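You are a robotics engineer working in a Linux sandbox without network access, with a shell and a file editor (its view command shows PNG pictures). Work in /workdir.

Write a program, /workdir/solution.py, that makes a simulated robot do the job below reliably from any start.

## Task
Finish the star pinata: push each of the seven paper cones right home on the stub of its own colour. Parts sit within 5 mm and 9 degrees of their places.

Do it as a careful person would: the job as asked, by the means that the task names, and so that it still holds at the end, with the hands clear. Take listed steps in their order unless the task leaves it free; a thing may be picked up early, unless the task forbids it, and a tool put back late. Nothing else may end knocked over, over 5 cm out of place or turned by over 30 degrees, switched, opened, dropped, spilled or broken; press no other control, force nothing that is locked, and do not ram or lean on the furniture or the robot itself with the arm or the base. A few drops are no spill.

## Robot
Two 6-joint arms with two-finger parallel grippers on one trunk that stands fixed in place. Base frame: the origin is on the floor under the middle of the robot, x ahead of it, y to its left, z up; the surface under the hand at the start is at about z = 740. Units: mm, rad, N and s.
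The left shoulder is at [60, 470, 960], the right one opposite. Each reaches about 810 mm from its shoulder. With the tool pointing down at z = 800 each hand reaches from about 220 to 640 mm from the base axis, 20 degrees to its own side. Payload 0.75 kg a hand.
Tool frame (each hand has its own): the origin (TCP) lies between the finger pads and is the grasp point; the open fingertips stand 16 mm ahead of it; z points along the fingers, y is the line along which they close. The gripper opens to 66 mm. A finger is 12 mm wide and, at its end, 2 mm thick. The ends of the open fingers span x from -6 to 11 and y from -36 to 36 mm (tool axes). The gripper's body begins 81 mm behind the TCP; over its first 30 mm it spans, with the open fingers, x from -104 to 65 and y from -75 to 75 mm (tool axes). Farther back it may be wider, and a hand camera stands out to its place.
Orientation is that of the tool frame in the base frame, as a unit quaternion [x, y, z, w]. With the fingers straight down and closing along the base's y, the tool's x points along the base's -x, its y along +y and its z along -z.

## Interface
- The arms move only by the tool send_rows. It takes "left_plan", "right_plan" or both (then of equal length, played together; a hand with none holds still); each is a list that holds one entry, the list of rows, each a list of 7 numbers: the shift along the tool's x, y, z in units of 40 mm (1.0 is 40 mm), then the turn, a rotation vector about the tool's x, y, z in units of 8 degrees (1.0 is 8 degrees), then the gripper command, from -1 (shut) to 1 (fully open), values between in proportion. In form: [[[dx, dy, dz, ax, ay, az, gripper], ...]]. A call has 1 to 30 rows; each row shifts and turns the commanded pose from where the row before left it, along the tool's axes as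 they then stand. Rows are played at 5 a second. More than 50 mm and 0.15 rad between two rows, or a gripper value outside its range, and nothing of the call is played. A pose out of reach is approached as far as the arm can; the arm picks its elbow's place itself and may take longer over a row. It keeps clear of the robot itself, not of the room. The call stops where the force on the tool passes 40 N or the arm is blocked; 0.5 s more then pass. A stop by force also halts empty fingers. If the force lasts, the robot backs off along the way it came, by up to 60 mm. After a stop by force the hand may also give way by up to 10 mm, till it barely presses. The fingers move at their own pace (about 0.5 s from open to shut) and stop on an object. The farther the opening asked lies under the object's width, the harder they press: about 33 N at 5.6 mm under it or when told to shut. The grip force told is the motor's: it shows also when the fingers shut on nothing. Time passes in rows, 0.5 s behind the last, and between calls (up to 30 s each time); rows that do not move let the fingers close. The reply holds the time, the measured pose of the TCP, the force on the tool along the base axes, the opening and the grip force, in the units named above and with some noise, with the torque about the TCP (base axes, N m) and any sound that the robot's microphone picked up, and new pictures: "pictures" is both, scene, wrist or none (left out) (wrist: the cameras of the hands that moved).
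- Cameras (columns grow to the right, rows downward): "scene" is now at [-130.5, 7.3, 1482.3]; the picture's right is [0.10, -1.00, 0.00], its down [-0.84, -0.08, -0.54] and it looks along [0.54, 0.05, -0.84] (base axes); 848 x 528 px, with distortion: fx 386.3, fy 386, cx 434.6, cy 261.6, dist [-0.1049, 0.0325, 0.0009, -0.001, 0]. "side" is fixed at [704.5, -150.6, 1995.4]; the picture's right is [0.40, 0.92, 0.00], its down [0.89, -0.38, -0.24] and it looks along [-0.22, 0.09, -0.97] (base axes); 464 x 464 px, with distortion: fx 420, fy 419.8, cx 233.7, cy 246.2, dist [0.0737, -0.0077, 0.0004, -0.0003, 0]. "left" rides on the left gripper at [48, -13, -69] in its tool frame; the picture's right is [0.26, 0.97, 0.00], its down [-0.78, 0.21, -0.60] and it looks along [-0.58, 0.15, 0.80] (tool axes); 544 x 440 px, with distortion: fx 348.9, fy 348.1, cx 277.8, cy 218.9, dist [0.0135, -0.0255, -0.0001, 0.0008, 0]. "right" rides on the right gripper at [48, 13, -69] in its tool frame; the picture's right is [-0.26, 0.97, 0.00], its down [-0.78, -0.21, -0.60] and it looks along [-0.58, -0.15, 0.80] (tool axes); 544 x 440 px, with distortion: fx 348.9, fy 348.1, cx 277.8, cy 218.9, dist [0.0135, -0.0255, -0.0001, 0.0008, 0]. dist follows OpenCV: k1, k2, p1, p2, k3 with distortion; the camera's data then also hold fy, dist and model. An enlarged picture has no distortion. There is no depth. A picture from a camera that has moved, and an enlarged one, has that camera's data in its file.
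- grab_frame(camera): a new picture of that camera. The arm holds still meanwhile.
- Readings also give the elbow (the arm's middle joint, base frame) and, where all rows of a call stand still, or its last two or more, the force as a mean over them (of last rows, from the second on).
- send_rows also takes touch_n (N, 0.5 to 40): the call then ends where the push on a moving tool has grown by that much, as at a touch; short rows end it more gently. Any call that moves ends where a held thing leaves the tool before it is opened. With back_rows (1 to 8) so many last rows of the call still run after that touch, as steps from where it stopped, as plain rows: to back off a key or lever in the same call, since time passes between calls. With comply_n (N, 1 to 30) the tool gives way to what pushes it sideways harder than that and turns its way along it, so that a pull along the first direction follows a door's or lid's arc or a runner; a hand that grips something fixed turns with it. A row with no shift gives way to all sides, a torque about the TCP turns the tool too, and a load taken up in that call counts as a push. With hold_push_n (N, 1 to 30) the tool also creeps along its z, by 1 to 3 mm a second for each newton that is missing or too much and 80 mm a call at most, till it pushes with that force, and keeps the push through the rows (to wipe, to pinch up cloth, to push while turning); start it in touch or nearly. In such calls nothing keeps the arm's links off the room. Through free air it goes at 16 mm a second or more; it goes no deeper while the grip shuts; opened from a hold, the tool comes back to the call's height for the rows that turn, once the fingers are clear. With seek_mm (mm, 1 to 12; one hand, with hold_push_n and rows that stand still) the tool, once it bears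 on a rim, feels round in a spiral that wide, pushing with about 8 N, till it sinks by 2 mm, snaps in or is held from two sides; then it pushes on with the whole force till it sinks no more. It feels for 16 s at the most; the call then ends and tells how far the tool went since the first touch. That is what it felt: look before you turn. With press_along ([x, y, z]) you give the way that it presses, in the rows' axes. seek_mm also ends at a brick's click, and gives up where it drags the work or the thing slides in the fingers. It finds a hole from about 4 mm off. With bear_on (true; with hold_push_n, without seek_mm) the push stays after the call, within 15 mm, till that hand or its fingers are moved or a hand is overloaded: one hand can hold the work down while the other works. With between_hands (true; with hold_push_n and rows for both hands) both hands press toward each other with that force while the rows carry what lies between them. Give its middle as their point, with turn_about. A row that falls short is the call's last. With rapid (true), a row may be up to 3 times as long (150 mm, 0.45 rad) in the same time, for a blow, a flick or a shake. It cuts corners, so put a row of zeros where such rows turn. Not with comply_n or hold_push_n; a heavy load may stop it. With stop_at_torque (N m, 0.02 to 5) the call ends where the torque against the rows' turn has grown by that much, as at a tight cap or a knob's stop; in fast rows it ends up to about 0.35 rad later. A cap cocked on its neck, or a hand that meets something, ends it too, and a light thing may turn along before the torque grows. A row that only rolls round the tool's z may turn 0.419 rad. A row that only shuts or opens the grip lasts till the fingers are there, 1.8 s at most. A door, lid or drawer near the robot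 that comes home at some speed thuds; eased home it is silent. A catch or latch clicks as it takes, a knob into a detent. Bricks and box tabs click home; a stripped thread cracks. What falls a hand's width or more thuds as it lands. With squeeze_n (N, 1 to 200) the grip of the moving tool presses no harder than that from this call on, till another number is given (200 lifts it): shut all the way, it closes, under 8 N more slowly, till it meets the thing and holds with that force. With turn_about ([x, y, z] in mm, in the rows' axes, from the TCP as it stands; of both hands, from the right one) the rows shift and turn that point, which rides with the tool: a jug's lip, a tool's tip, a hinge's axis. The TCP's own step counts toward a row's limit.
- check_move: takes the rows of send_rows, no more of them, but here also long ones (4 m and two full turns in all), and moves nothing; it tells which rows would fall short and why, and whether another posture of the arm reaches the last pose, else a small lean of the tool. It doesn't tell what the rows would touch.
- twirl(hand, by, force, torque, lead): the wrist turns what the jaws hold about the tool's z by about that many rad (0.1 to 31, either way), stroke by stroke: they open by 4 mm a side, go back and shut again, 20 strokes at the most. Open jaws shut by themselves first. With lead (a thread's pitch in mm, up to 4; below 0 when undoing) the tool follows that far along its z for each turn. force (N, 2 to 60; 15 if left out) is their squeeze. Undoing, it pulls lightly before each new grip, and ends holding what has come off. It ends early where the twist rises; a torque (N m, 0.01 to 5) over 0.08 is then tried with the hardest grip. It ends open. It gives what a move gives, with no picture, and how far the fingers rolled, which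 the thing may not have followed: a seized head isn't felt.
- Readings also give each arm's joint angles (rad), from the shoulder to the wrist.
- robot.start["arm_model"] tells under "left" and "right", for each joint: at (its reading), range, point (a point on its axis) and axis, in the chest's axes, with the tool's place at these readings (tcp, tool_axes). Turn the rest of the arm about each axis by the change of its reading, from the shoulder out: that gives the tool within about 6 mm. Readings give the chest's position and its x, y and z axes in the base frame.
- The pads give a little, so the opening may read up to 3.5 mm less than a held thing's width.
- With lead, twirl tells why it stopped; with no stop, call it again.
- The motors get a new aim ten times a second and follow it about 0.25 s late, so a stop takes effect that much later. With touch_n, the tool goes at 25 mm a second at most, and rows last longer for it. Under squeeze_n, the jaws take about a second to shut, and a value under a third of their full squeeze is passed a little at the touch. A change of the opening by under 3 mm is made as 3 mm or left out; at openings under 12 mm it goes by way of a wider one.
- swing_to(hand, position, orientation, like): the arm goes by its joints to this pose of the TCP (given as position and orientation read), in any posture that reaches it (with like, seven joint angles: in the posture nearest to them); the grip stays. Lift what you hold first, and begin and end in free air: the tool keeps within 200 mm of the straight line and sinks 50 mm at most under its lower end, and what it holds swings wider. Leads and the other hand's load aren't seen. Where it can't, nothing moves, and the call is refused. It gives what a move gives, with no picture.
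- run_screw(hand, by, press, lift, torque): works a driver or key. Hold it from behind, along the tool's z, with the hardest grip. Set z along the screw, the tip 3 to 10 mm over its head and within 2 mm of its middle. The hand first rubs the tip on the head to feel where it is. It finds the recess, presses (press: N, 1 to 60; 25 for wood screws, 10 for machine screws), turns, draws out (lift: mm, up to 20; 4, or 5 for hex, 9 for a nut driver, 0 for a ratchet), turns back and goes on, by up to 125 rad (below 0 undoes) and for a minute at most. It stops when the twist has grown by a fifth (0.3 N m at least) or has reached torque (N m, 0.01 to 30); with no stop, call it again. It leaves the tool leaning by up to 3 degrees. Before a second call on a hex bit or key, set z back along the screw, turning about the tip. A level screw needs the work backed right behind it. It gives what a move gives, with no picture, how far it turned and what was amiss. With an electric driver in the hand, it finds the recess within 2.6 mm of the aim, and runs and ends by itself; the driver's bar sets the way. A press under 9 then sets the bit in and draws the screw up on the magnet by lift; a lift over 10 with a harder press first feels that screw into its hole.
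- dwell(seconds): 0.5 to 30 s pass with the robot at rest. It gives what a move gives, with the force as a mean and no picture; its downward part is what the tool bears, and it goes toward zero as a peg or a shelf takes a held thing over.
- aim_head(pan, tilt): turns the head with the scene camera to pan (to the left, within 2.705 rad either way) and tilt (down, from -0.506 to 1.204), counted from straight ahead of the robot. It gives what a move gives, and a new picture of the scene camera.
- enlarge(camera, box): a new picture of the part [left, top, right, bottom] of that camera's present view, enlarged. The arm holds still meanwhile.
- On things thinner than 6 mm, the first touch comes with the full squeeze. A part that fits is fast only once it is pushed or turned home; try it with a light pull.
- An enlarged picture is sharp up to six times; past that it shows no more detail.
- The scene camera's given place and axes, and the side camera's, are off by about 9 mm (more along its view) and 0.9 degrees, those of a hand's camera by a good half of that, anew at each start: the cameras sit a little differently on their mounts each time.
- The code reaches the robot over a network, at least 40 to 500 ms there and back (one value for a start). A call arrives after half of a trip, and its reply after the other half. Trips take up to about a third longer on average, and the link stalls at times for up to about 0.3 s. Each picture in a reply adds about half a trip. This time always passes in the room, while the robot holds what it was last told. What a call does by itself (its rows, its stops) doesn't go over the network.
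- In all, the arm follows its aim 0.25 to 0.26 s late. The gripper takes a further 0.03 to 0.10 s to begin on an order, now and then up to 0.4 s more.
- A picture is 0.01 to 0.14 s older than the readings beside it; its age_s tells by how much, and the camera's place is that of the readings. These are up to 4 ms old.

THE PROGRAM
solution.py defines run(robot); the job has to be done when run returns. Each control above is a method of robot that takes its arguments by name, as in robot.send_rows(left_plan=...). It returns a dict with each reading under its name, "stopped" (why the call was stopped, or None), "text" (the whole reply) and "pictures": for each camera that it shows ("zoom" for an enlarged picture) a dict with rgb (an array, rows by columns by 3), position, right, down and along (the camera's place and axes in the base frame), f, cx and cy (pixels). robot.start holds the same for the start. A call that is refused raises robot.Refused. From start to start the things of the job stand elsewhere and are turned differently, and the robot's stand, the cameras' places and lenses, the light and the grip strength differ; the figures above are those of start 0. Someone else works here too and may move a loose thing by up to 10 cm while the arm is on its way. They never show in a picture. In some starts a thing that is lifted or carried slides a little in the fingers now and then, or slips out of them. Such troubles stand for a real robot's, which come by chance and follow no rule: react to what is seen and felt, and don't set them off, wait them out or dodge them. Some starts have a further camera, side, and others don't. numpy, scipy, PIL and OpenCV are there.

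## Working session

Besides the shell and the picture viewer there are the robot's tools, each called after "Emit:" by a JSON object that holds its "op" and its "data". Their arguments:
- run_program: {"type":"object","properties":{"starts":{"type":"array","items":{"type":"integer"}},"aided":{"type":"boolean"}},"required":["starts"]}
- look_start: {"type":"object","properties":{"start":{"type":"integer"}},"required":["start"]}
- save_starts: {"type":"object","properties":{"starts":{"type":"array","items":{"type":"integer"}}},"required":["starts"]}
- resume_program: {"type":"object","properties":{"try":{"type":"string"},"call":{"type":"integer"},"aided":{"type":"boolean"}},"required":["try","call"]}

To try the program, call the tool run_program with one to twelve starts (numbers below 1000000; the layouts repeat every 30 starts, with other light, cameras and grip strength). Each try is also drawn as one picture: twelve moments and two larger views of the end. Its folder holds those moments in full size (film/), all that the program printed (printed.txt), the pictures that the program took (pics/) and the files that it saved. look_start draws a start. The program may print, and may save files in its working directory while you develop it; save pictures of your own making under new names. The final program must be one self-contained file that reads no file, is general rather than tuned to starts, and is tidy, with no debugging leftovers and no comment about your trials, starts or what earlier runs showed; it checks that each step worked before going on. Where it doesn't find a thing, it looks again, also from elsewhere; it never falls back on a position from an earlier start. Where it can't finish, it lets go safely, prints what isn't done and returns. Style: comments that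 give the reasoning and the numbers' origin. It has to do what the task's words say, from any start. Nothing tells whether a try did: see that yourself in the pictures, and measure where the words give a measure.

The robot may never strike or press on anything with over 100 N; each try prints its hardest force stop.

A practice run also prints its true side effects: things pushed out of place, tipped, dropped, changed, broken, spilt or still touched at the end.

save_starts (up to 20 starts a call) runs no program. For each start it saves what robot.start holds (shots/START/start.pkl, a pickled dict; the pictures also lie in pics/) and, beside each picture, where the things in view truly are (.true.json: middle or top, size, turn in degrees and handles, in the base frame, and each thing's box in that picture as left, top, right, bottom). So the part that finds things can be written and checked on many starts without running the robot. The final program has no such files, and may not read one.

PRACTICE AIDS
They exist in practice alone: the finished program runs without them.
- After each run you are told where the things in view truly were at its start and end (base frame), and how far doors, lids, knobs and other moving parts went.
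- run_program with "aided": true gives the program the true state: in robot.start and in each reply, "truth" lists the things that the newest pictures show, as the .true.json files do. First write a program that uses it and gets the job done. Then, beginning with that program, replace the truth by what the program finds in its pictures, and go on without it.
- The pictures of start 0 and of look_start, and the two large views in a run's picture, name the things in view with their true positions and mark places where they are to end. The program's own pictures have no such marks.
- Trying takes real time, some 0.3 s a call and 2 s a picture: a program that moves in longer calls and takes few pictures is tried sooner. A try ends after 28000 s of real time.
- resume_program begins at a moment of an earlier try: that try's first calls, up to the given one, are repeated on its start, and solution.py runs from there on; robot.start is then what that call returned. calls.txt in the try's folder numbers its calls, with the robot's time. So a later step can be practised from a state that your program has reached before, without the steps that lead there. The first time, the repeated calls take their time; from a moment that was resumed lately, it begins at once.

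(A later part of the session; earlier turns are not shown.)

```bash
cd /workdir; cat src/p4_plan.py
```

```text
# ------------------------------------------------------------------------------------------------
# Room to move. Arms and things are strings of beads: rows of x, y, z and radius.
# ------------------------------------------------------------------------------------------------
# One finger (y counts from its pad), then the gripper's rail, its two cameras and its motor.
FINGER_BEADS = np.array([[3.5, 1, 10, 7], [3.5, 4, -5, 9], [3.5, 6, -22, 13], [-6.5, 9, -42, 12],
                         [13.5, 9, -42, 12], [-12.5, 11, -64, 13], [19.5, 11, -64, 13]])
GRIPPER_BEADS = np.array([[0, y, -100, 31] for y in (-54, -18, 18, 54)] + [
    [-79, 0, -107, 28], [-45, 0, -120, 20], [53, -10, -77, 17], [53, 10, -77, 17],
    [0, 0, -140, 35], [0, 0, -175, 34], [0, 0, -200, 36]])
CONE_BEADS = np.array([[0, 0, s, r] for s, r in
                       ((11, 24), (32, 21), (55, 16), (75, 11), (93, 8), (112, 12))])
CORE_BEAD = np.array([[0, 0, 0, 70]])
STUB_BEAD = np.array([[0, 0, 86, 19]])
FOOT_BEADS = np.array([[*about(2, k * 45 * DEG)[:2, 0] * 48, -108, 20] for k in range(8)])
BASE_BEADS = np.array([[60, y, 880, 70] for y in (-470, 470)])
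LEVERS = np.array([450, 450, 400, 150, 200, 120])       # the length that each joint swings
# The gap at a cone's mouth that the head lets pass. A side cone that is home sinks by 4 degrees
# about the lower edge of its mouth, which leaves 1.7 mm; the head's measure is good to 2 mm.
HOME = 4.2
# The platform that the arms are mounted on, with the 12 mm that the robot keeps off it by itself.
DECK_EDGE, DECK_TOP = 190.0, 845.0


def held_beads(arm):
    return None if arm.held is None else placed(arm.held, CONE_BEADS)


def arm_beads(arm, joints, opening, load=None):
    """`load` are the beads of a held thing, in the tool's frame."""
    elbow, wrist, hand = arm.frames(joints)
    finger = FINGER_BEADS + [0, opening / 2, 0, 0]
    beads = [finger, finger * [1, -1, 1, 1], GRIPPER_BEADS] + ([] if load is None else [load])
    shoulder = arm.shoulder[:3, 3]
    limbs = np.stack([shoulder + (elbow - shoulder) * k for k in (0.6, 0.8)]
                     + [elbow + (wrist - elbow) * k / 6 for k in range(6)], -2)
    limbs = np.concatenate([limbs, np.full(limbs.shape[:-1] + (1,), 42.0)], -1)
    return np.concatenate([placed(hand, np.vstack(beads)), limbs], -2)


class Room:
    """What has to be kept clear of."""

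    def __init__(self, beads, leaflet):
        self.beads = np.vstack([BASE_BEADS] + beads)
        self.leaflet = leaflet

    def clearance(self, beads):
        """The least gap between each string of beads and all but the table (mm)."""
        points, radii = beads[..., :3], beads[..., 3]
        x, y, z = np.moveaxis(points, -1, 0)
        others = cdist(points.reshape(-1, 3), self.beads[:, :3]) - self.beads[:, 3]
        gaps = [others.min(1).reshape(radii.shape), np.maximum(x - DECK_EDGE, z - DECK_TOP),
                np.maximum(740 - np.abs(y), z - 1000)]      # other furniture stands at the sides
        if self.leaflet is not None:
            box, half = self.leaflet
            outside = np.maximum(np.abs((points - box[:3, 3]) @ box[:3, :3]) - half, 0)
            gaps.append(np.linalg.norm(outside, axis=-1))
        return (np.min(gaps, 0) - radii).min(-1)


def over_table(beads):
    return (beads[..., 2] - beads[..., 3]).min(-1) - TABLE


class Layout:
    """Where the things are believed to be."""

    def __init__(self, ball=None, loose=(), seated=(), leaflet=None):
        self.ball = ball
        self.loose = dict(loose)         # cones on the table
        self.seated = dict(seated)       # cones on the ball, each in its stub's frame
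        self.leaflet = leaflet

    def copy(self, ball=None):
        return Layout(self.ball if ball is None else ball, self.loose, self.seated, self.leaflet)

    def cone(self, colour):
        if colour in self.seated:
            return self.ball @ stub_frame(colour) @ self.seated[colour]
        return self.loose[colour]

    def pending(self):
        """The cones that are still to be put on or to be pushed home."""
        return [colour for colour in ORDER if colour in self.loose
                or colour in self.seated and self.seated[colour][2, 3] > SEAT + HOME]

    def star_solids(self):
        return ball_solids(self.ball) + cone_solids(*(self.cone(colour) for colour in self.seated))

    def star_beads(self, spare=None):
        """The ball with its cones, in its own frame; without the stub that a hand works at."""
        beads = [FOOT_BEADS] + ([CORE_BEAD] if spare is None else [])
        for colour in ORDER:
            if colour != spare:
                beads.append(placed(stub_frame(colour), STUB_BEAD) if colour not in self.seated else
                             placed(stub_frame(colour) @ self.seated[colour], CONE_BEADS))
        return np.vstack(beads)

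    def room(self, cone=None, stub=None, star=True, more=()):
        """All things but the loose cone or the stub that a hand works at."""
        beads = [placed(c, CONE_BEADS) for colour, c in self.loose.items() if colour != cone]
        if star and self.ball is not None:
            beads.append(placed(self.ball, self.star_beads(stub)))
        return Room(beads + list(more), self.leaflet)


def reach_left(joints):
    """How far a posture is from the joints' limits and from a straight elbow, in mm's worth."""
    # The shoulder's limit bounds the reach over the table, so it is used almost to the end.
    spare = np.minimum(joints - LOWEST, HIGHEST - joints)
    spare = spare * [100, 160, 100, 100, 100, 100] - [5, 0, 5, 5, 5, 5]
    return np.min([spare.min(-1),
                   60 * (joints[..., 2] - CRANK - 0.25), 100 * (2.05 - np.abs(joints[..., 4]))], 0)


def rate(arm, hands, room, opening=OPEN, load=None):
    """Marks ways of moving, each a series of nearby poses, in both postures of the wrist.

    A pose's mark is its clearance or the reach left, whichever is less. Fine work is also kept
    away from a straight wrist, where small moves spin the forearm. Gives joints and marks.
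    """
    joints = arm.postures(hands)
    marks = np.minimum(reach_left(joints), 100 * (np.abs(joints[..., 4]) - 0.1))
    marks[..., 1:][np.abs(np.diff(joints, axis=-2)).max(-1) > 0.7] = -99
    reached = np.minimum.accumulate(marks, -1) > 0
    gaps = room.clearance(arm_beads(arm, joints[reached], opening, load))
    marks[reached] = np.minimum(marks[reached], gaps)
    return joints, marks


def route(arm, goal, room):
    """Corners of a short and roomy way for the joints, from where they are to a goal."""
    start, dice = arm.goal, arm.dice
    best = (np.inf, None)
    for attempt in range(400):
        # Corners lie near the straight way, with the shoulder raised; later ones stray farther.
        corners = start + np.sort(dice.uniform(-0.3, 1.3, 2)).clip(0, 1)[:, None] * (goal - start)
        if attempt:
            spread = np.array([0.2, 0.1, 0.25, 0.4, 0.4, 0.4]) * min(attempt / 60, 2)
            corners += dice.normal(size=(2, 6)) * spread
            corners[:, 1] -= dice.uniform(0, 0.6)
            if reach_left(corners).min() < 0 or np.abs(corners[:, 4]).min() < 0.25:
                continue
        corners = past_straight_wrist([start, *corners, goal] if attempt else [start, goal])
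        path = np.vstack([np.linspace(a, b, int(np.linalg.norm((b - a) * LEVERS) / 15) + 2)
                          for a, b in zip(corners, corners[1:])])
        gone = np.r_[0, np.cumsum(np.linalg.norm(np.diff(path, axis=0) * LEVERS, axis=1))]
        beads = arm_beads(arm, path, arm.read("finger_gap"), held_beads(arm))
        gaps = np.minimum(room.clearance(beads), over_table(beads))
        # On its way an arm trails by up to 20 mm. Only near the ends may there be less room.
        near_ends = np.minimum(gaps[0] + gone / 5, gaps[-1] + (gone[-1] - gone) / 5)
        wanted = np.minimum(near_ends - 3, 35)
        if not attempt and (gaps > wanted).all():
            return corners[1:]
        cost = gone[-1] + (np.maximum(40 - gaps, 0) ** 2).sum() / 2
        if (gaps > np.minimum(wanted, 15) - 3).all() and cost < best[0]:
            best = (cost, corners[1:])
        if attempt >= 50 and best[1]:
            break
    if best[1] is None:
        raise Unplannable(f"there is no free way for the {arm.name} arm")
    return best[1]


# ------------------------------------------------------------------------------------------------
# Plans. A hand on a round thing is `frame @ grip`: the frame is the thing's, spun about its axis,
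# and the hand leans in from the frame's -x side.
# ------------------------------------------------------------------------------------------------
def grip_at(place, slant, depth, roll=0):
    """The fingers' middle plane (x = 3.5 in the tool's frame) through a place on the axis."""
    lean = pose(about(1, np.pi - slant * DEG) @ about(2, roll * DEG))
    return along(place) @ lean @ pose(place=[-3.5, 0, -depth])


# On a cone's collar. At 47 degrees the tassel just clears the gripper's body and the hand's camera
# the table, and that camera looks past the cone's mouth at the stub. Over a lying cone the body
# needs 10 degrees more; the other grips serve only to lay it down in a better place.
CONE_GRIP = grip_at(16, 47, 4)
FAR_GRIP = grip_at(50, 62, 4)               # reaches 30 mm farther, to fetch a cone nearer
LYING_GRIPS = ([grip_at(16, slant, 4) for slant in (57, 80, 100, 120, 138)]
               + [grip_at(16, slant, 4, 180) for slant in (60, 80, 100, 120)]
               # Leaning sideways reaches 70 mm farther; the lower finger just clears the table.
               + [pose(about(2, lean * DEG)) @ grip_at(16, slant, 10, roll)
                  for slant, lean, roll in product((100, 75, 125), (-20, 20), (0, 180))])
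# On a stub, with the fingertips just over the rosette.
BALL_GRIPS = [grip_at(91, lean, 0) for lean in (10, 25, 40, 55, 70)]
APPROACH = np.array([-55.0, 0.0, 30.0])     # from here the hand's camera sees the place of the grip
REACH = 840.0                               # from a shoulder to a cone on the table, at the most
LIFT = 150.0                                # a lifted cone clears the standing ones
OVERLAP = STUB_TIP - SEAT
STAND_OFF = OVERLAP + 27                    # from the seat: the stub's tip just comes into view
SLIDE_STEPS = 12                            # of a ball's path; as many follow for the turn
GOOD, LEAST = 14.0, 3.0                     # marks that are wanted, and that will do at need

Plan = namedtuple("Plan", "mark arm frame grip joints")


def spun(frame, degrees):
    return frame @ pose(about(2, np.asarray(degrees) * DEG))


def drawn_back(frame, share):
    return frame @ pose(place=share * APPROACH)


def best_plan(arm, frames, grip, joints, marks):
    """Of ways that have room enough, the one with the least twisted wrist."""
    worst = marks.min(-1)
    liking = (np.minimum(worst, 24) + np.minimum(reach_left(joints).min(-1), 50) / 10
              - np.abs(joints[..., 0, 3]) - np.abs(joints[..., 0, 5]) / 2
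              + arm.whim * arm.dice.uniform(size=worst.shape))
    liking = np.where(worst > LEAST, liking + 99, worst)
    wrist, way = np.unravel_index(np.argmax(liking), liking.shape)
    return Plan(worst[wrist, way], arm, frames[way], grip, joints[wrist, way, 0])


def roomiest(plans):
    """The plan with the best mark, or None if none will do."""
    plans = [plan for plan in plans if plan.mark >= LEAST]
    return max(plans, key=lambda plan: plan.mark, default=None)


def grips_for(cone):
    """The ways to hold a loose cone; with the first one it can be put on."""
    return [CONE_GRIP, FAR_GRIP] if upright(cone) else LYING_GRIPS


def plan_take(arm, layout, colour, grip):
    """How to take a cone from the table and lift it; the same way serves to put it down."""
    cone = layout.loose[colour]
    if upright(cone):
        frames = spun(cone, np.arange(0, 360, 10))
    else:
        frames = with_y_toward(cone, np.cross(UP, cone[:3, 2]))[None]
    ways = ([drawn_back(frames, share) for share in (1, 0.5)]
            + [shifted(frames, share * LIFT * UP) for share in (0, 0.33, 0.67, 1)])
    joints, marks = rate(arm, np.stack(ways, 1) @ grip, layout.room(cone=colour),
                         load=placed(inv(grip), CONE_BEADS))
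    return best_plan(arm, frames, grip, joints, marks)


def plan_takes(arms, layout, colour):
    """The ways to take a cone with either arm and any grip, as far as they will do."""
    cone = layout.loose[colour]
    plans = (plan_take(arm, layout, colour, grip) for grip in grips_for(cone)
             for arm in arms if distance(cone, arm.shoulder) < REACH)
    return (plan for plan in plans if plan.mark >= LEAST)


def ease_of_taking(arms, layout, colour):
    best = 0
    for plan in plan_takes(arms, layout, colour):
        best = max(best, plan.mark)
        if best >= GOOD + 3:
            return GOOD + 3
    return best


def plan_leave(arm, layout, colour, grip, standing, spots):
    """Where to put down a held cone so that it is easy to take again, or None."""
    layout, shoulder = layout.copy(), arm.shoulder[:2, 3]
    others = [cone[:2, 3] for other, cone in layout.loose.items() if other != colour]
    # 450 mm from the shoulder is the middle of the arm's range; the star's points reach out 190 mm.
    cost = (np.abs(np.linalg.norm(spots - shoulder, axis=1) - 450) / 3
            + np.maximum(330 - np.linalg.norm(spots - layout.ball[:2, 3], axis=1), 0)
            + np.maximum(150 - cdist(spots, np.reshape(others, (-1, 2))), 0).sum(1))
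    plans = []
    for spot in spots[np.argsort(cost)[:120:3]]:
        toward = np.arctan2(*(shoulder - spot)[::-1])
        for heading in [None] if standing else toward + np.array([0, -35, 35, -70, 70]) * DEG:
            layout.loose[colour] = cone = resting_cone(spot, heading)
            tip = (cone @ along(90))[:2, 3]
            if cdist([tip], spots).min() < 20:
                plan = plan_take(arm, layout, colour, grip)
                again = plan_take(arm, layout, colour, grips_for(cone)[0])
                plans.append(plan._replace(mark=min(plan.mark, again.mark)))
                if plans[-1].mark >= GOOD + 5:
                    return plans[-1]
    return roomiest(plans)


def plan_shift(arms, layout, spots, shifted_before):
    """A cone that lies awkwardly or in such a one's way, how to take it, and where it may go."""
    def ease(colour, without):
        rest = {other: cone for other, cone in layout.loose.items() if other != without}
        return ease_of_taking(arms, Layout(loose=rest, leaflet=layout.leaflet), colour)

    awkward = [colour for colour, cone in layout.loose.items() if all(
        plan_take(arm, layout, colour, grips_for(cone)[0]).mark < LEAST for arm in arms)]
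    in_the_way = [colour for colour in layout.loose if any(
        other != colour and ease(other, colour) > ease(other, None) + 3 for other in awkward)]
    for colour in awkward + in_the_way:
        if shifted_before.count(colour) >= (3 if colour in awkward else 1):
            continue
        cone = layout.loose[colour]
        elsewhere = spots[np.linalg.norm(spots - cone[:2, 3], axis=1) > 70]
        takes = plan_takes(arms, layout, colour)
        for take in sorted(takes, key=lambda plan: -min(plan.mark, GOOD)):
            if plan_leave(take.arm, layout, colour, take.grip, upright(cone), elsewhere):
                return colour, take, elsewhere
    return None, None, None


def plan_put(arm, layout, colour, grip=CONE_GRIP):
    """How to push a cone on its stub and leave it there. The frame is that of the seat."""
    spins = np.arange(0, 360, 10) if colour == TOP else np.arange(-70, 71, 10)
    frames = spun(layout.ball @ stub_frame(colour) @ along(SEAT), spins)
    ways = ([frames @ along(share * STAND_OFF) for share in (1, 0.5, 0)]
            + [drawn_back(frames, share) for share in (0.5, 1)])
    joints, marks = rate(arm, np.stack(ways, 1) @ grip, layout.room(cone=colour, stub=colour))
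    return best_plan(arm, frames, grip, joints, marks)


def plan_vantage(arm, layout, plan):
    """Where, counted from the seat, to hold a cone so that the camera sees the whole stub past it.

    The camera is mounted a little to one side, and has the wider view on the other.
    """
    room = layout.room()
    for back, aside in ((45, 60), (45, -60), (30, 40), (30, -40), (0, 40), (0, -40), (30, 0)):
        offset = np.array([-back, aside * arm.side, 50.0])
        way = plan.frame @ pose(place=np.linspace(offset, STAND_OFF * UP, 4)) @ plan.grip
        joints, marks = rate(arm, way[None], room, arm.read("finger_gap"), held_beads(arm))
        wrist = np.argmin(np.abs(joints[:, 0, -1] - plan.joints).sum(1))
        if marks[wrist].min() > min(plan.mark - 2, 8):
            return offset
    return STAND_OFF * UP


def plan_cone(arms, layout, colour):
    """The best way to take a cone that also lets it be put on, or None."""
    plans = []
    for arm in arms:
        if colour in layout.seated:
            plans.append(plan_put(arm, layout, colour))
        elif distance(layout.loose[colour], arm.shoulder) < REACH:
            put = plan_put(arm, layout, colour, grips_for(layout.loose[colour])[0])
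            if put.mark >= LEAST:
                take = plan_take(arm, layout, colour, put.grip)
                plans.append(take._replace(mark=min(take.mark, put.mark)))
    return roomiest(plans)


def next_cone(arms, layout):
    """The first cone in the leaflet's order that has room enough, else the one that has most."""
    pending = layout.pending()
    best = (None, None)
    for colour in pending:
        if colour == TOP and len(pending) > 1:
            continue
        plan = plan_cone(arms, layout, colour)
        if plan and plan.mark >= GOOD:
            return colour, plan
        if plan and (best[1] is None or plan.mark > best[1].mark):
            best = (colour, plan)
    return best


def plan_look(arm, point, room, near):
    """Joints, near the given ones, with which the hand's camera sees a point from well clear."""
    # The fingers hide the lower half of the picture, and a held cone all but its top quarter.
    angle, spans = (20, (240, 290, 340)) if arm.held is None else (11, (290, 340))
    sight = about(1, -angle * DEG) @ UP
    hands = np.array([
        pose(about(2, heading * DEG) @ about(1, (180 - lean) * DEG), point)
        @ pose(place=-arm.mount[:3, 3] - span * sight)
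        for heading, lean, span in product(range(0, 360, 15), (0, 15, 30, 45), spans)])
    joints, marks = rate(arm, hands[:, None], room, load=held_beads(arm))
    joints, marks = joints.reshape(-1, 6), marks.ravel()
    # In passing, a wrist that is nearly straight does no harm, so only clearance has to be ample.
    gaps = room.clearance(arm_beads(arm, joints, OPEN, held_beads(arm)))
    detours = np.linalg.norm((joints - near) * LEVERS, axis=1)
    liking = np.minimum(gaps, 55) + np.minimum(marks, 15) - detours / 12
    liking += 3 * arm.whim * arm.dice.uniform(size=liking.shape)
    if marks.max() < LEAST:
        raise Unplannable(f"the {arm.name} arm cannot look at {point.round()}")
    return joints[np.argmax(np.where(marks >= LEAST, liking, -np.inf))]


def turn_to(start, end):
    return wrap(yaw_of(end) - yaw_of(start))


def ball_there(ball, target):
    return distance(ball, target) < 12 and abs(turn_to(ball, target)) < 5 * DEG


def plan_stroke(arms, layout, spots, target):
    """A move that brings the ball nearer to a target, as a plan and the ball's poses; or None."""
    ball, stubs = layout.ball, [TOP]
    # The top stub is in reach up to 750 mm from a shoulder, a side stub 85 mm farther.
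    if min(distance(ball, arm.shoulder) for arm in arms) > 740:
        way = unit((target - ball)[:3, 3] + 1e-6)
        leads = {colour: (ball @ stub_frame(colour))[:3, 2] @ way for colour in RING}
        stubs += [colour for colour in sorted(leads, key=leads.get, reverse=True)
                  if leads[colour] > 0.2 and colour not in layout.seated]
    strokes = (stroke_by(stub, arms, layout, spots, target) for stub in stubs)
    return next(filter(None, strokes), None)


def stroke_by(stub, arms, layout, spots, target):
    """The best move of the ball with a hand on this stub, or None.

    The ball is too heavy to be lifted, so it is slid and then turned. By its top stub it slides
    upright only along the line on which the fingers close; any other way it pivots between them
    and tips. By a side stub it can only be drawn the way that stub points.
    """
    ball, around, on_top = layout.ball, layout.room(star=False), stub == TOP
    spins = np.arange(0, 360, 10) if on_top else np.arange(-60, 61, 15)
    frames = spun(ball @ stub_frame(stub), spins)
    way = (target - ball)[:2, 3] * (distance(ball, target) > 12)
    headings = np.arctan2(*frames[:, 1::-1, 1 if on_top else 2].T)
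    headings += np.clip(wrap(2 * (np.arctan2(*way[::-1]) - headings)) / 2, -10 * DEG, 10 * DEG)
    lines = about(2, headings)[:, None, :2, 0]
    slid, turned = np.clip(np.linspace(0, 2, 2 * SLIDE_STEPS + 1) - [[0], [1]], 0, 1)
    places = ball[:2, 3] + lines * (lines @ way)[..., None] * slid[:, None]
    yaws = yaw_of(ball) + on_top * turned * turn_to(ball, target)
    paths = ball_pose(places[..., 0], places[..., 1], yaws)
    gaps = around.clearance(placed(paths, layout.star_beads()))
    on_table = cdist(places.reshape(-1, 2), np.vstack([spots, ball[:2, 3]])).min(1) < 25
    free = (gaps > min(GOOD, gaps[0, 0] - 1)) & on_table.reshape(gaps.shape)
    left = np.linalg.norm(places - target[:2, 3], axis=-1) + 30 * np.abs(yaws - yaws[-1])

    carried = paths @ (inv(ball) @ frames)[:, None]
    coming = np.stack([drawn_back(frames, share) for share in (1, 0.5)], 1)
    ways = np.concatenate([coming, carried], 1)
    best = (left[0, 0] - 2, None)
    for arm, grip in product(arms, BALL_GRIPS):
        joints, marks = rate(arm, ways @ grip, around)
        # Wherever the stroke ends, the hand has to be able to draw back.
        leaving = rate(arm, drawn_back(carried, 1) @ grip, around)[1]
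        marks[..., 2:] = np.minimum(marks[..., 2:], leaving) * free
        # The hand turns with the star, so it has to be clear of it only until it holds it.
        past_star = rate(arm, ways[:, :3] @ grip, layout.room(stub=stub))[1]
        marks[..., :3] = np.minimum(marks[..., :3], past_star + 5)
        marks = np.minimum.accumulate(marks, -1)[..., 2:]
        costs = np.where(marks > 8, left + np.maximum(30 - marks, 0) / 20, np.inf)
        wrist, spin, end = np.unravel_index(np.argmin(costs), costs.shape)
        if costs[wrist, spin, end] < best[0]:
            plan = Plan(marks[wrist, spin, end], arm, frames[spin], grip, joints[wrist, spin, 0])
            best = (costs[wrist, spin, end], (plan, paths[spin, :end + 1]))
    return best[1]


def arrives(arms, layout, spots, target):
    """Whether five strokes bring the ball to a target."""
    for _ in range(5):
        stroke = plan_stroke(arms, layout, spots, target)
        if stroke is None:
            break
        layout = layout.copy(stroke[1][-1])
        if ball_there(layout.ball, target):
            break
    return ball_there(layout.ball, target)


def worth(arms, layout, thorough):
    """What the cones are worth that can be put on, one after another, with the ball left as it is.

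    A thorough count also gives a little for cones that can at least be taken up.
    """
    layout, total = layout.copy(), 0.0
    while True:
        colour, plan = next_cone(arms, layout)
        if plan is None:
            break
        total += 10 + 2 * min(plan.mark, GOOD + 3) + min(plan.mark, 24) / 2
        layout.loose.pop(colour, None)
        layout.seated[colour] = along(SEAT)
    if thorough:
        total += sum(ease_of_taking(arms, layout, colour) for colour in layout.loose)
    return total


def plan_ball(arms, layout, spots, thorough):
    """A pose for the ball that is worth the move, or None.

    Cones sit loosely on their stubs, so the ball is best handled early and seldom.
    """
    here, spots = layout.ball[:2, 3], spots[np.abs(spots[:, 1]) < 350]
    feet = np.array([cone[:2, 3] for cone in layout.loose.values()]).reshape(-1, 2)
    around = layout.room(star=False)
    # Both arms reach best 370 mm ahead of the middle; the star's points reach out 190 mm.
    cost = np.linalg.norm(spots - [370, 0], axis=1) + np.maximum(190 - cdist(spots, feet), 0).sum(1)
    count, spacing = (18, 65) if thorough else (6, 45)
    places, tried = [here], [here]
    for spot in spots[np.argsort(cost)]:
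        if len(places) < count and len(tried) < 3 * count and cdist([spot], tried).min() > spacing:
            target = ball_pose(*spot, yaw_of(layout.ball))
            if around.clearance(placed(target, layout.star_beads())) > GOOD + 4:
                tried.append(spot)
                if arrives(arms, layout, spots, target):
                    places.append(spot)
    staying = worth(arms, layout, thorough)
    options = []
    for place, yaw in product(places, np.arange(0, 360, 15) * DEG):
        target = ball_pose(*place, yaw)
        effort = abs(turn_to(layout.ball, target)) + 3 * (place is not here)
        if staying and not thorough:
            effort += 5 + 2 * len(layout.seated)
        options.append((worth(arms, layout.copy(target), thorough) - effort - staying, target))
    for gain, target in sorted(options, key=lambda option: -option[0])[:20]:
        if (gain > 0 and not ball_there(layout.ball, target)
                and arrives(arms, layout, spots, target)):
            return target
    return None


def table_spots(feet):
    """A grid of places that are surely on the table: among these feet, behind or beside them.

    The table is wider than the robot's shoulders and stands square to it within 5 degrees.
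    """
    beside = [np.c_[feet[:, 0] + 0.09 * np.abs(feet[:, 1] - y), np.full(len(feet), y)]
              for y in (-425, 425)]
    feet = np.vstack([feet, *beside])
    borders = ConvexHull(np.vstack([feet, feet + [120, 0]])).equations
    grid = np.mgrid[290:800:20.0, -560:561:20.0].reshape(2, -1).T
    # The ball's foot is 30 mm wider all round than a cone.
    return grid[((grid - [30, 0]) @ borders[:, :2].T + borders[:, 2]).max(1) < 0]
```

```bash
cd /workdir; sed -n 1,320p src/p5_job.py
```

```text
# ------------------------------------------------------------------------------------------------
# The job
# ------------------------------------------------------------------------------------------------
CONE_SQUEEZE = 12.0      # a cone cracks at about 20 N
BALL_SQUEEZE = 200.0     # all that the gripper has
BALL_EASE = 13.0         # aimed this much higher, the hand takes half of the ball's 13 N
STAYS_ON = 12.0          # with less of a gap than this, a cone stays on its stub by itself
STEPS = 60               # seven cones and a few moves of the ball, with ample room for mishaps
# Pan and tilt. The first shows the whole table; the others serve if the ball is not found.
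HEAD_AIMS = [(-0.05, 0.78), (0.3, 0.7), (-0.4, 0.7), (-0.05, 1.0)]

Carried = namedtuple("Carried", "colour standing grip")


def name_of(colour):
    return f"{colour} cone" if colour else "ball"


class Job:
    def __init__(self, robot):
        self.link = Link(robot)
        self.arms = [Arm(self.link, name) for name in ("left", "right")]
        self.prepared = False
        self.layout = Layout()
        self.head_aims = cycle(HEAD_AIMS)
        self.level = pose()          # what sets the head camera's given pose right
        self.levelled = False
        self.gains = 1.0             # its white balance
        self.feet = []               # places where things have been seen to stand
        self.spots = None            # places known to be on the table
        self.carried = None          # the cone that is in a hand
        self.confirmed = set()       # cones that the head doubted and a hand then found home
        self.shifted = []            # cones that have been put in another place on the table
        self.target = None           # where the ball is being brought
        self.strokes = 0             # made toward that target
        self.ball_placed = False     # the ball has been placed for the next cone
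        self.tries = 0               # made to put on the carried cone
        self.in_vain = []            # cones that a hand has looked for, once for each miss

    # -- Moving through free air ---------------------------------------------------------------

    def go(self, arm, joints):
        others = [arm_beads(other, other.joints, OPEN, held_beads(other))
                  for other in self.arms if other is not arm]
        arm.follow(route(arm, joints, self.layout.room(more=others)))

    def withdraw(self, arm):
        """Lets go of all but a cone that is being carried, and gets out from among the things."""
        if arm.held is None and arm.opening < OPEN:
            arm.grip(OPEN)
        if arm.way_out is not None:
            way_out, arm.way_out = arm.way_out, None
            arm.line([way_out])

    def park(self):
        """Both hands go high up at the sides, where they hide nothing from the head."""
        for arm in self.arms:
            self.withdraw(arm)
            if np.abs(arm.goal - arm.rest).max() > 0.05:
                self.go(arm, arm.rest)
            if arm.held is not None and arm.read("finger_gap") < 8:
                print(f"The {self.carried.colour} cone has slipped out.")
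                arm.held = self.carried = None
                arm.grip(OPEN)
            if not arm.aligned and arm.held is None:
                arm.align()

    # -- Looking with the head -----------------------------------------------------------------

    def turn_head(self):
        pan, tilt = next(self.head_aims)
        self.link.call("aim_head", pan=pan, tilt=tilt)
        self.level, self.levelled = pose(), False

    def zoom(self, wide, point, half):
        """An enlarged view of so many mm above and below a point."""
        half = np.minimum(half * wide.scale(point) * np.array([1.6, 1.0]), wide.size / 2 - 1)
        middle = np.clip(wide.project(point), half, wide.size - 1 - half)
        box = np.round(np.r_[middle - half, middle + half]).astype(int).tolist()
        picture = self.link.call("enlarge", camera="scene", box=box)["pictures"]["zoom"]
        return self.head_view(picture)

    def head_view(self, picture):
        return View(picture, self.level @ given_camera(picture), self.gains)

    def survey_ball(self):
        """The ball's pose, a wide view of the table and a close view of the ball."""
        wide = self.head_view(self.link.picture("scene"))
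        guess = search_ball(wide)
        close = self.zoom(wide, guess[:3, 3] + 20 * UP, 165)
        doubt = [15, 15, 0.5, 0.2, 0.2, 8] if self.levelled else [15, 15, 9, 0.7, 0.7, 8]
        ball, share, shape = guess, 0, ball_shape(self.layout.seated, False)
        for search in (14, 4):
            ball, share = fit_outline(close, shape, guess, doubt, search, start=ball)
        log("ball", share)
        if share < 0.25:
            self.turn_head()
            raise Trouble("the head does not find the ball")
        if self.levelled:
            return ball_pose(*ball[:2, 3], yaw_of(ball)), wide, close
        # The ball stands upright at a known height: that tells the camera's tilt and height.
        tilt = turn(np.cross(ball[:3, 2], UP))
        self.level, self.levelled = pose(tilt, wide.eye - tilt @ wide.eye), True
        self.level[2, 3] += BALL_Z - (self.level @ ball)[2, 3]
        self.gains = self.gains * white_balance(close, ball, close.cover([]))
        return self.survey_ball()

    def survey_cone(self, wide, colour, layout):
        """A loose cone's pose, or None."""
        solids = layout.star_solids()
        last, tried = self.layout.loose.get(colour), []
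        for _, guess in search_cone(wide, colour, wide.cover(solids, 4)):
            middle = (guess @ along(55))[:3, 3]
            if all(np.linalg.norm(wide.project(middle) - pixel) > 25 for pixel in tried):
                tried.append(wide.project(middle))
                close = self.zoom(wide, middle, 100)
                cone = find_cone(close, colour, close.cover(solids, 3), last)
                if cone is not None:
                    return cone
        # A cone that cannot be made out behind the ball is taken to be where it was last seen.
        if last is not None:
            axis = wide.project(carry(last, np.outer(np.arange(0, 100, 5), UP)))
            if wide.lookup(wide.cover(solids, 10), axis).mean() > 0.3:
                return last
        return None

    def survey_seated(self, close, new, colours):
        """Enters the cones that are on the ball. Gives those whose pose could be measured."""
        old, measured = self.layout, []
        # Only what is on top can stand in front of a cone on the ball.
        top = (cone_solids(new.ball @ along(SEAT)) if TOP in old.seated
               else [round_solid(new.ball, STUB_PROFILE)])
        for colour in colours:
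            hidden = close.cover([] if colour == TOP else top)
            may_be, cone = find_seated(close, new.ball, colour, hidden, colour in old.seated)
            if cone is not None:
                overruled = colour in self.confirmed and cone[2, 3] < SEAT + 2 * HOME
                new.seated[colour] = along(SEAT) if overruled else cone
                measured.append(colour)
            elif may_be and colour in old.seated:
                new.seated[colour] = old.seated[colour]
        return measured

    def survey(self):
        """Finds anew where everything is; this also checks what the last step has done."""
        self.park()
        old = self.layout
        ball, wide, close = self.survey_ball()
        leaflet = old.leaflet or search_leaflet(wide, wide.cover(ball_solids(ball), 4))
        new = Layout(ball, leaflet=leaflet)
        colours = [colour for colour in ORDER if not self.carried or colour != self.carried.colour]
        measured = [] if old.ball is None else self.survey_seated(
            close, new, [colour for colour in colours if colour not in old.loose])
        for colour in colours:
            cone = None if colour in measured else self.survey_cone(wide, colour, new)
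            if cone is not None:
                new.loose[colour] = cone
                new.seated.pop(colour, None)
        for arm in self.arms:
            arm.review(old.ball is None
                       or distance(old.ball, ball) + 100 * abs(turn_to(old.ball, ball)) < 7)
        self.layout = new
        self.feet += [cone[:2, 3] for cone in new.loose.values()]
        self.feet += [ball[:2, 3] + [-40, y] for y in (-40, 40)]
        self.spots = table_spots(np.array(self.feet))

    # -- Looking with a hand -------------------------------------------------------------------

    @staticmethod
    def hidden_from(arm, view):
        solids = finger_solids(arm.hand, arm.read("finger_gap"))
        if arm.held is not None:
            solids += cone_solids(arm.hand @ arm.held)
        return view.cover(solids, 1)

    def see_ball(self, arm, view, guess, doubt, start=None):
        """The ball as the hand's camera shows it, or None. `doubt` is in mm."""
        ball, share = guess if start is None else start, 0
        shape, hidden = ball_shape(self.layout.seated, True), self.hidden_from(arm, view)
        doubts = [doubt] * 3 + [0.35 * doubt] * 3
        for search in (1.5 * doubt, 3):
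            ball, share = fit_outline(view, shape, guess, doubts, search, hidden, ball)
        log("see_ball", arm, view, guess, ball, share, hidden)
        return ball if share > 0.35 else None

    def see_cone(self, arm, view, colour, guess, doubt):
        """A loose or seated cone as the hand's camera shows it, or None."""
        screen = placed(inv(guess) @ self.layout.ball, star_screen(self.layout.seated, colour))
        shape = cone_shape(colour, colour in self.layout.seated, screen)
        cone, share = fit_outline(view, shape, guess, [doubt] * 3 + [0.3 * doubt] * 3, 1.5 * doubt,
                                  self.hidden_from(arm, view))
        log("see_cone", arm, view, guess, cone, share, colour)
        return with_y_toward(cone, guess[:3, 1]) if share > 0.4 else None

    def see_held(self, arm, on_stub=False, must=True):
        """Measures how the cone sits in the fingers. Gives the view.

        Unless it is forced, it only slides and pivots in the plane between them. The first looks
        tell just where that plane lies for this camera; then one clear side of a cone is enough.
        """
        view = arm.look()
        if arm.read("finger_gap") < 8:
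            raise Trouble(f"the {arm.name} hand is empty")
        usual, shape = self.carried.grip is CONE_GRIP, cone_shape(self.carried.colour, on_stub)

        def fit(guess, across):
            own, doubt = view.within(arm.hand @ guess), [5, across, 5, across, 10, 1]
            cone, share = best_fit(fit_outline(own, shape, pose(), doubt, search, sheen=True)
                                   for search in (4, 8, 16))
            return with_y_toward(guess @ cone, [0, 1, 0]), share

        cone, share = None, 0
        if usual and len(arm.planes) >= 5:
            guess = arm.held.copy()
            guess[1, 2:] = np.median(arm.planes[:9], 0)
            guess[:3, 2] = unit(guess[:3, 2])
            cone, share = fit(with_y_toward(guess, [0, 1, 0]), 0.2)
        if share < 0.8:
            forced = fit(arm.held, 1.5)
            cone, share = forced if forced[1] > share + 0.15 else (cone, share)
        log("see_held", arm, view, arm.held if cone is None else cone, share, self.carried.colour)
        if share >= 0.3:
            arm.held = cone
        elif must:
            self.carried = self.carried._replace(grip=None)
            raise Trouble("the cone cannot be made out in the fingers")
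        if usual and share > 0.85 and not on_stub:
            arm.planes.append(arm.held[1, 2:])
        return view

    @staticmethod
    def facing(arm, place, roll, pitch):
        """Joints with the arm turned toward a place."""
        waist = np.arctan2(*(place - arm.shoulder[:2, 3])[::-1])
        return np.array([waist, 0, 1.5, roll, pitch, -roll / 2])

    def look_at(self, arm, point, near):
        self.go(arm, plan_look(arm, point, self.layout.room(), near))
        return arm.look() if arm.held is None else self.see_held(arm)

    def look_ahead(self, arm, colour, known, near):
        """Looks at a cone, or at the ball, from a safe way off: is it still there?

        Gives the thing's pose as the arm sees it.
        """
        view = self.look_at(arm, (known @ along(30))[:3, 3], near)
        if colour:
            seen = self.see_cone(arm, view, colour, known, 9)
        else:
            seen = self.see_ball(arm, view, known, 9)
            seen = None if seen is None else arm.learn(seen, known)
        if seen is None or distance(seen, known) > 25:
            if colour:
                del self.layout.loose[colour]
                self.in_vain.append(colour)
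            raise Trouble(f"the {name_of(colour)} is not where it was")
        return seen

    def calibrate(self, arm):
        """Three views of the ball tell an arm's errors and its camera's cast."""
        ball = self.layout.ball
        for roll, pitch in ((0, 1.0), (0.9, 0.7), (-0.9, 0.7)):
            view = self.look_at(arm, ball[:3, 3], self.facing(arm, ball[:2, 3], roll, pitch))
            start = None if arm.sightings else search_ball(view)
            seen = self.see_ball(arm, view, ball, 20, start)
            if seen is not None:
                arm.gains = arm.gains * white_balance(view, seen, self.hidden_from(arm, view))
                arm.learn(seen, ball)
        if len(arm.sightings) < 2:
            raise Trouble(f"the {arm.name} hand does not find the ball")

    def search(self, colours):
        """The hands look all over the table for cones. Tells whether one was found."""
        colours = [colour for colour in colours if self.in_vain.count(colour) < 3]
        if not colours:
            return False
        # First where the ball hides the table from the head; each round from another side.
        ball, roll = self.layout.ball[:2, 3], (0, 0.9, -0.9)[self.in_vain.count(colours[0])]
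        behind = ball + unit(ball - [-120, 0]) * [[200], [100]]
        places = [behind[0], behind[1] + [0, 80], behind[1] - [0, 80]]
        for place in places + [(x, y) for y in (200, 450, -450, -200) for x in (300, 550)]:
            arm, other = self.arms[::1 if place[1] > 0 else -1]
            self.go(other, other.rest)
            try:
                view = self.look_at(arm, np.r_[place, TABLE], self.facing(arm, place, roll, 1.1))
            except Unplannable:
                continue
            hidden = self.hidden_from(arm, view) | view.cover(self.layout.star_solids(), 4)
            for colour in colours:
                cone = find_cone(view, colour, hidden)
                if cone is not None:
                    self.layout.loose[colour] = cone
                    return True
        self.in_vain += colours
        return False

    # -- Handling ------------------------------------------------------------------------------

    def reach(self, plan, colour):
        """Brings the open fingers round a cone or, with no colour, a stub.

        Gives the plan's frame as the hand has seen it.
        """
        arm = plan.arm
        known = plan.frame if colour else self.layout.ball
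        spin = pose() if colour else inv(known) @ plan.frame
        if colour in self.layout.seated:
            ball = self.look_ahead(arm, None, self.layout.ball, plan.joints)
            seen = with_y_toward(self.layout.copy(ball).cone(colour), plan.frame[:3, 1])
        else:
            seen = self.look_ahead(arm, colour, known, plan.joints)
        self.go(arm, nearest(arm.postures(drawn_back(seen @ spin, 1) @ plan.grip), plan.joints))
        for share, doubt in ((1, 7), (0.45, 3)):
            arm.settle(drawn_back(seen @ spin, share) @ plan.grip, 3)
            view = arm.look()
            closer = (self.see_cone(arm, view, colour, seen, doubt) if colour else
                      self.see_ball(arm, view, seen, doubt))
            if closer is None or distance(closer, seen) > 2 * doubt + 4:
                raise Trouble(f"the {name_of(colour)} is no longer before the hand")
            seen = closer
```

```bash
cd /workdir; sed -n 320,620p src/p5_job.py
```

```text
            seen = closer
            arm.way_out = drawn_back(seen @ spin, 1) @ plan.grip
        arm.settle(seen @ spin @ plan.grip, 1.6, 6)
        if distance(arm.hand, seen @ spin @ plan.grip) > 5:
            raise Trouble(f"the {arm.name} arm falls short")
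        return seen @ spin

    def grasp(self, plan, colour):
        arm, standing = plan.arm, colour in self.layout.seated or upright(self.layout.loose[colour])
        frame = self.reach(plan, colour)
        gap = arm.grip(0, squeeze_n=CONE_SQUEEZE)
        if not 18 < gap < 50:
            raise Trouble(f"the fingers have closed to {gap} mm, not on the {colour} cone")
        arm.held = inv(plan.grip)
        self.carried, self.tries = Carried(colour, standing, plan.grip), 0
        self.layout.loose.pop(colour, None)
        self.layout.seated.pop(colour, None)
        return frame

    def take(self, plan, colour):
        arm = plan.arm
        arm.way_out = shifted(self.grasp(plan, colour), LIFT * UP) @ plan.grip
        self.withdraw(arm)
        self.see_held(arm)

    def put_down(self, arm, spots):
        colour, standing, grip = self.carried
        grip = inv(arm.held) if grip is None else grip
        plan = plan_leave(arm, self.layout, colour, grip, standing, spots)
        if plan is None:
            raise Trouble(f"there is no room to put down the {colour} cone")
        above = shifted(plan.frame, LIFT * UP) @ grip
        self.go(arm, nearest(arm.postures(above), plan.joints))
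        self.see_held(arm, must=False)
        # However it sits in the fingers, the cone comes down till its lowest point is on the table.
        lowest = np.vstack(cone_solids(plan.frame @ grip @ arm.held))[:, 2].min()
        frame = shifted(plan.frame, max(TABLE - lowest, -2) * UP)
        arm.way_out = above
        arm.settle(shifted(frame, 12 * UP) @ grip, 3)
        arm.line([shifted(frame, -2 * UP) @ grip], 3)
        arm.way_out = drawn_back(frame, 1) @ grip
        arm.held = self.carried = None
        self.withdraw(arm)
        self.layout.loose[colour] = plan.frame

    def put_on(self, plan):
        """Brings the carried cone before its stub, looking three times, and slides it on."""
        arm, colour = plan.arm, self.carried.colour
        seat = inv(self.layout.ball) @ plan.frame

        def hand_at(offset):
            return ball @ seat @ pose(place=offset) @ inv(arm.held)

        ball = self.look_ahead(arm, None, self.layout.ball, plan.joints)
        aside = plan_vantage(arm, self.layout, plan)
        self.go(arm, nearest(arm.postures(hand_at(aside)), plan.joints))
        looks = 0
        for offset, doubt in ((aside, 6), (STAND_OFF * UP, 3), ((OVERLAP + 11) * UP, 2)):
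            arm.settle(hand_at(offset), 3, 8)
            closer = self.see_ball(arm, self.see_held(arm), ball, doubt if looks else 6)
            if closer is not None:
                ball, looks = closer, looks + 1
            arm.way_out = hand_at(STAND_OFF * UP)
        if not looks:
            raise Trouble(f"the {colour} stub is not before the cone")
        arm.steady(hand_at((OVERLAP + 3) * UP), ball @ seat)
        self.push_home(arm, ball, seat)

    def work_along(self, arm, ball, seat, way):
        """Works the carried cone onto its stub (way -1) or off it (1), as far as it will go.

        There is 1 mm of play; a cone that is farther off binds, and is worked loose by circling.
        The ball slides at 7 N and the arm yields by 1.3 mm for each newton, so no push is aimed
        more than 6 mm ahead of the cone. Gives the ball's pose and the gap at the cone's mouth.
        """
        line, trim, best, stalls = None, np.zeros(2), -way * np.inf, 0
        while True:
            closer = self.see_ball(arm, self.see_held(arm, True, False), ball, 1.5)
            ball = ball if closer is None else closer
            cone = inv(ball @ seat) @ arm.hand @ arm.held
            log("push", arm, self.carried.colour, cone, trim)
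            gap, tilt = cone[2, 3], cone[0, 2]
            best, stalls = (gap, 0) if way * (gap - best) > 1 else (best, stalls + 1)
            if way > 0:
                done = gap > OVERLAP + 3
            else:
                askew = angle_between(cone[:3, 2], UP) > 10 * DEG or np.linalg.norm(cone[:2, 3]) > 7
                done = askew or stalls and gap < 2.5 or gap < (-3 if closer is None else 0.6)
            if done or stalls > 3:
                return ball, gap
            # Under load the arm bends in ways that its readings miss, and the ball seems to move.
            # So the line is taken from the pictures only while the cone is still free.
            free = gap > OVERLAP - 3 and not stalls
            if line is None or free:
                line = ball @ seat
            if free:
                lag = twist(arm.hand, arm.frames(arm.goal)[2])[:3] @ line[:3, :2]
                trim += 0.5 * (lag - trim)
            else:
                # A cone that rubs on the stub pivots in the fingers, to the side the hand is off.
                trim[0] = np.clip(trim[0] - 20 * (tilt - np.clip(tilt, -DEG, DEG)), -5, 5)
            # The stub's and the cone's chamfers meet over the first 10 mm, where it binds easily.
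            lead = 4 if gap > OVERLAP - 10 else 6 if way > 0 else min(6, gap + 4.5)
            depth = (inv(line) @ arm.hand @ arm.held)[2, 3] + way * lead
            arm.way_out = line @ along(STAND_OFF) @ inv(arm.held)
            arm.worm(line @ pose(place=[*trim, depth]) @ inv(arm.held), line, 1.5 + 0.7 * stalls)

    def push_home(self, arm, ball, seat):
        """Pushes the carried cone along its stub until it rests on the rosette, and lets go.

        A cone that sticks early is taken off again. Gives the gap at its mouth.
        """
        colour = self.carried.colour
        ball, gap = self.work_along(arm, ball, seat, -1)
        if gap > STAYS_ON:
            ball, gap = self.work_along(arm, ball, seat, 1)
        if gap > OVERLAP - 8:
            raise Trouble(f"the {colour} cone does not go on its stub")
        arm.way_out = drawn_back(arm.hand @ arm.held, 1) @ inv(arm.held)
        arm.held = self.carried = None
        self.layout.seated[colour] = along(SEAT + max(gap, 0))
        self.withdraw(arm)
        return gap

    def push_again(self, plan, colour):
        rest, seat = self.layout.seated[colour], inv(self.layout.ball) @ plan.frame
        frame = self.grasp(plan, colour)
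        if self.push_home(plan.arm, frame @ along(SEAT - rest[2, 3]) @ inv(seat), seat) < 2.5:
            self.confirmed.add(colour)

    def move_ball(self, plan, path):
        """Takes the ball by a stub, and slides and turns it along a path."""
        arm = plan.arm
        frame = self.reach(plan, None)
        gap = arm.grip(0, squeeze_n=BALL_SQUEEZE)
        if not 24 < gap < 38:
            raise Trouble(f"the fingers have closed to {gap} mm, not on the stub")
        hands = frame @ inv(plan.frame) @ path @ inv(path[0]) @ plan.frame @ plan.grip
        slide, rest = np.split(shifted(hands, BALL_EASE * UP), [SLIDE_STEPS + 1])
        try:
            if distance(slide[0], slide[-1]) > 1:
                # The soft arm has to be led ahead of the ball, and is then eased back to it.
                arm.line(slide, 6)
                log("carry", arm)
                way = unit((slide[-1] - slide[0])[:3, 3])
                lag = np.clip((slide[-1] - arm.hand)[:3, 3] @ way, 0, 30)
                arm.line([shifted(slide[-1], lag * way), slide[-1]], 4)
                log("carry", arm)
            arm.line([slide[-1], *rest, hands[-1]], 6)
            log("carry", arm)
        finally:
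            misses = np.linalg.norm(twist(hands, arm.hand) * [1, 1, 1, 100, 100, 100], axis=1)
            self.layout.ball = path[np.argmin(misses)]
            arm.way_out = drawn_back(arm.hand @ inv(plan.grip), 1) @ plan.grip
        self.withdraw(arm)

    # -- Deciding ------------------------------------------------------------------------------

    def deliver(self, arm):
        """Puts on the carried cone or, if that cannot be done as it is held, puts it down."""
        colour, _, grip = self.carried
        self.tries += 1
        if self.tries <= 3 and (grip is CONE_GRIP or grip is LYING_GRIPS[0]):
            slid, pivoted = np.linalg.norm(twist(inv(grip), arm.held).reshape(2, 3), axis=1)
            plan = plan_put(arm, self.layout, colour, inv(arm.held))
            if plan.mark > 0 and slid < 10 and pivoted < 15 * DEG:
                self.put_on(plan)
                self.ball_placed = False
                self.vary(0)
                return
        self.put_down(arm, self.spots)

    def vary(self, whim):
        for arm in self.arms:
            arm.whim = min(whim, 8)

    def missing(self):
        return [colour for colour in ORDER
                if colour not in self.layout.loose and colour not in self.layout.seated]

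    def step(self):
        """Does the next thing. Tells whether there was any."""
        for arm in self.arms:
            if arm.held is not None:
                self.deliver(arm)
                return True
        self.search(self.missing())
        if not self.layout.pending():
            return False
        for arm in self.arms:
            if len(arm.sightings) < 2:
                self.calibrate(arm)
                return True
        arms, layout = self.arms, self.layout
        if self.bring_ball():
            return True
        colour, plan = next_cone(arms, layout)
        # The ball is placed before the first cone, and again only for one that has little room.
        due = plan is None or not self.ball_placed and (plan.mark < GOOD or not layout.seated)
        if due and TOP not in layout.seated and self.aim_ball(False):
            return True
        if plan is not None:
            self.fit_on(plan, colour)
            return True
        colour, plan, spots = plan_shift(arms, layout, self.spots, self.shifted)
        if plan is not None:
            log("plan", "shift " + colour, plan)
            self.take(plan, colour)
            self.shifted.append(colour)
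            self.put_down(plan.arm, spots)
            return True
        if TOP not in layout.seated and self.aim_ball(True):
            return True
        # With no way on, the head may have misjudged how a cone rests.
        found = self.search(list(layout.loose))
        self.in_vain += layout.loose
        if found:
            return True
        # The top stub was kept bare as the ball's handle, which is of no more use.
        plan = plan_cone(arms, layout, TOP) if TOP in layout.pending() else None
        if plan is not None:
            self.fit_on(plan, TOP)
        return plan is not None

    def fit_on(self, plan, colour):
        log("plan", colour, plan)
        if colour in self.layout.seated:
            self.push_again(plan, colour)
        else:
            self.take(plan, colour)
            self.deliver(plan.arm)

    def aim_ball(self, thorough):
        """Chooses a better pose for the ball and sets out for it. Tells whether there was one."""
        self.target, self.strokes = plan_ball(self.arms, self.layout, self.spots, thorough), 0
        return self.bring_ball()

    def bring_ball(self):
        """Moves the ball toward its target. Tells whether there was a move to make."""
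        arms, layout, target = self.arms, self.layout, self.target
        stroke = None
        if target is not None and self.strokes < 8 and not ball_there(layout.ball, target):
            # A ball that has come near its target is left there if that serves about as well.
            near = (self.strokes and distance(layout.ball, target) < 40
                    and abs(turn_to(layout.ball, target)) < 15 * DEG)
            if not near or worth(arms, layout, True) < worth(arms, layout.copy(target), True) - 8:
                stroke = plan_stroke(arms, layout, self.spots, target)
        if stroke is None:
            self.target = None
            return False
        log("stroke", self.target, *stroke)
        self.strokes += 1
        self.ball_placed = True
        self.confirmed.clear()
        self.move_ball(*stroke)
        return True

    def prepare(self):
        """Parks the arms, finds how the hands' cameras are mounted, and turns the head."""
        self.park()
        for arm in self.arms:
            pictures = [self.link.robot.start["pictures"][arm.name], self.link.picture(arm.name)]
            arm.mount = shifted(arm.mount, search_camera_shift(pictures, arm.mount))
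        self.turn_head()
        self.prepared = True

    def advance(self):
        """Looks at the table and does the next thing. Tells whether there was any."""
        if not self.prepared:
            self.prepare()
        self.survey()
        return self.step()

    def clear_away(self):
        """Gets the hands clear and puts down a carried cone. Tells whether there was one."""
        self.park()
        holding = [arm for arm in self.arms if arm.held is not None]
        for arm in holding:
            self.put_down(arm, self.spots)
        return bool(holding)

    def repeat(self, action, rounds):
        """Repeats an action until it has nothing more to do, and goes on after a mishap."""
        for _ in range(rounds):
            try:
                if not action():
                    break
            except Trouble as trouble:
                print(f"Trouble: {trouble}.")
                self.vary(self.arms[0].whim + 2)


def run(robot):
    job = Job(robot)
    job.repeat(job.advance, STEPS)
    job.repeat(job.clear_away, 5)
    undone = ", ".join(colour for colour in ORDER
                       if colour not in job.layout.seated or colour in job.layout.pending())
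    print(f"Not done: these cones are not home: {undone}." if undone else "All cones are home.")
```

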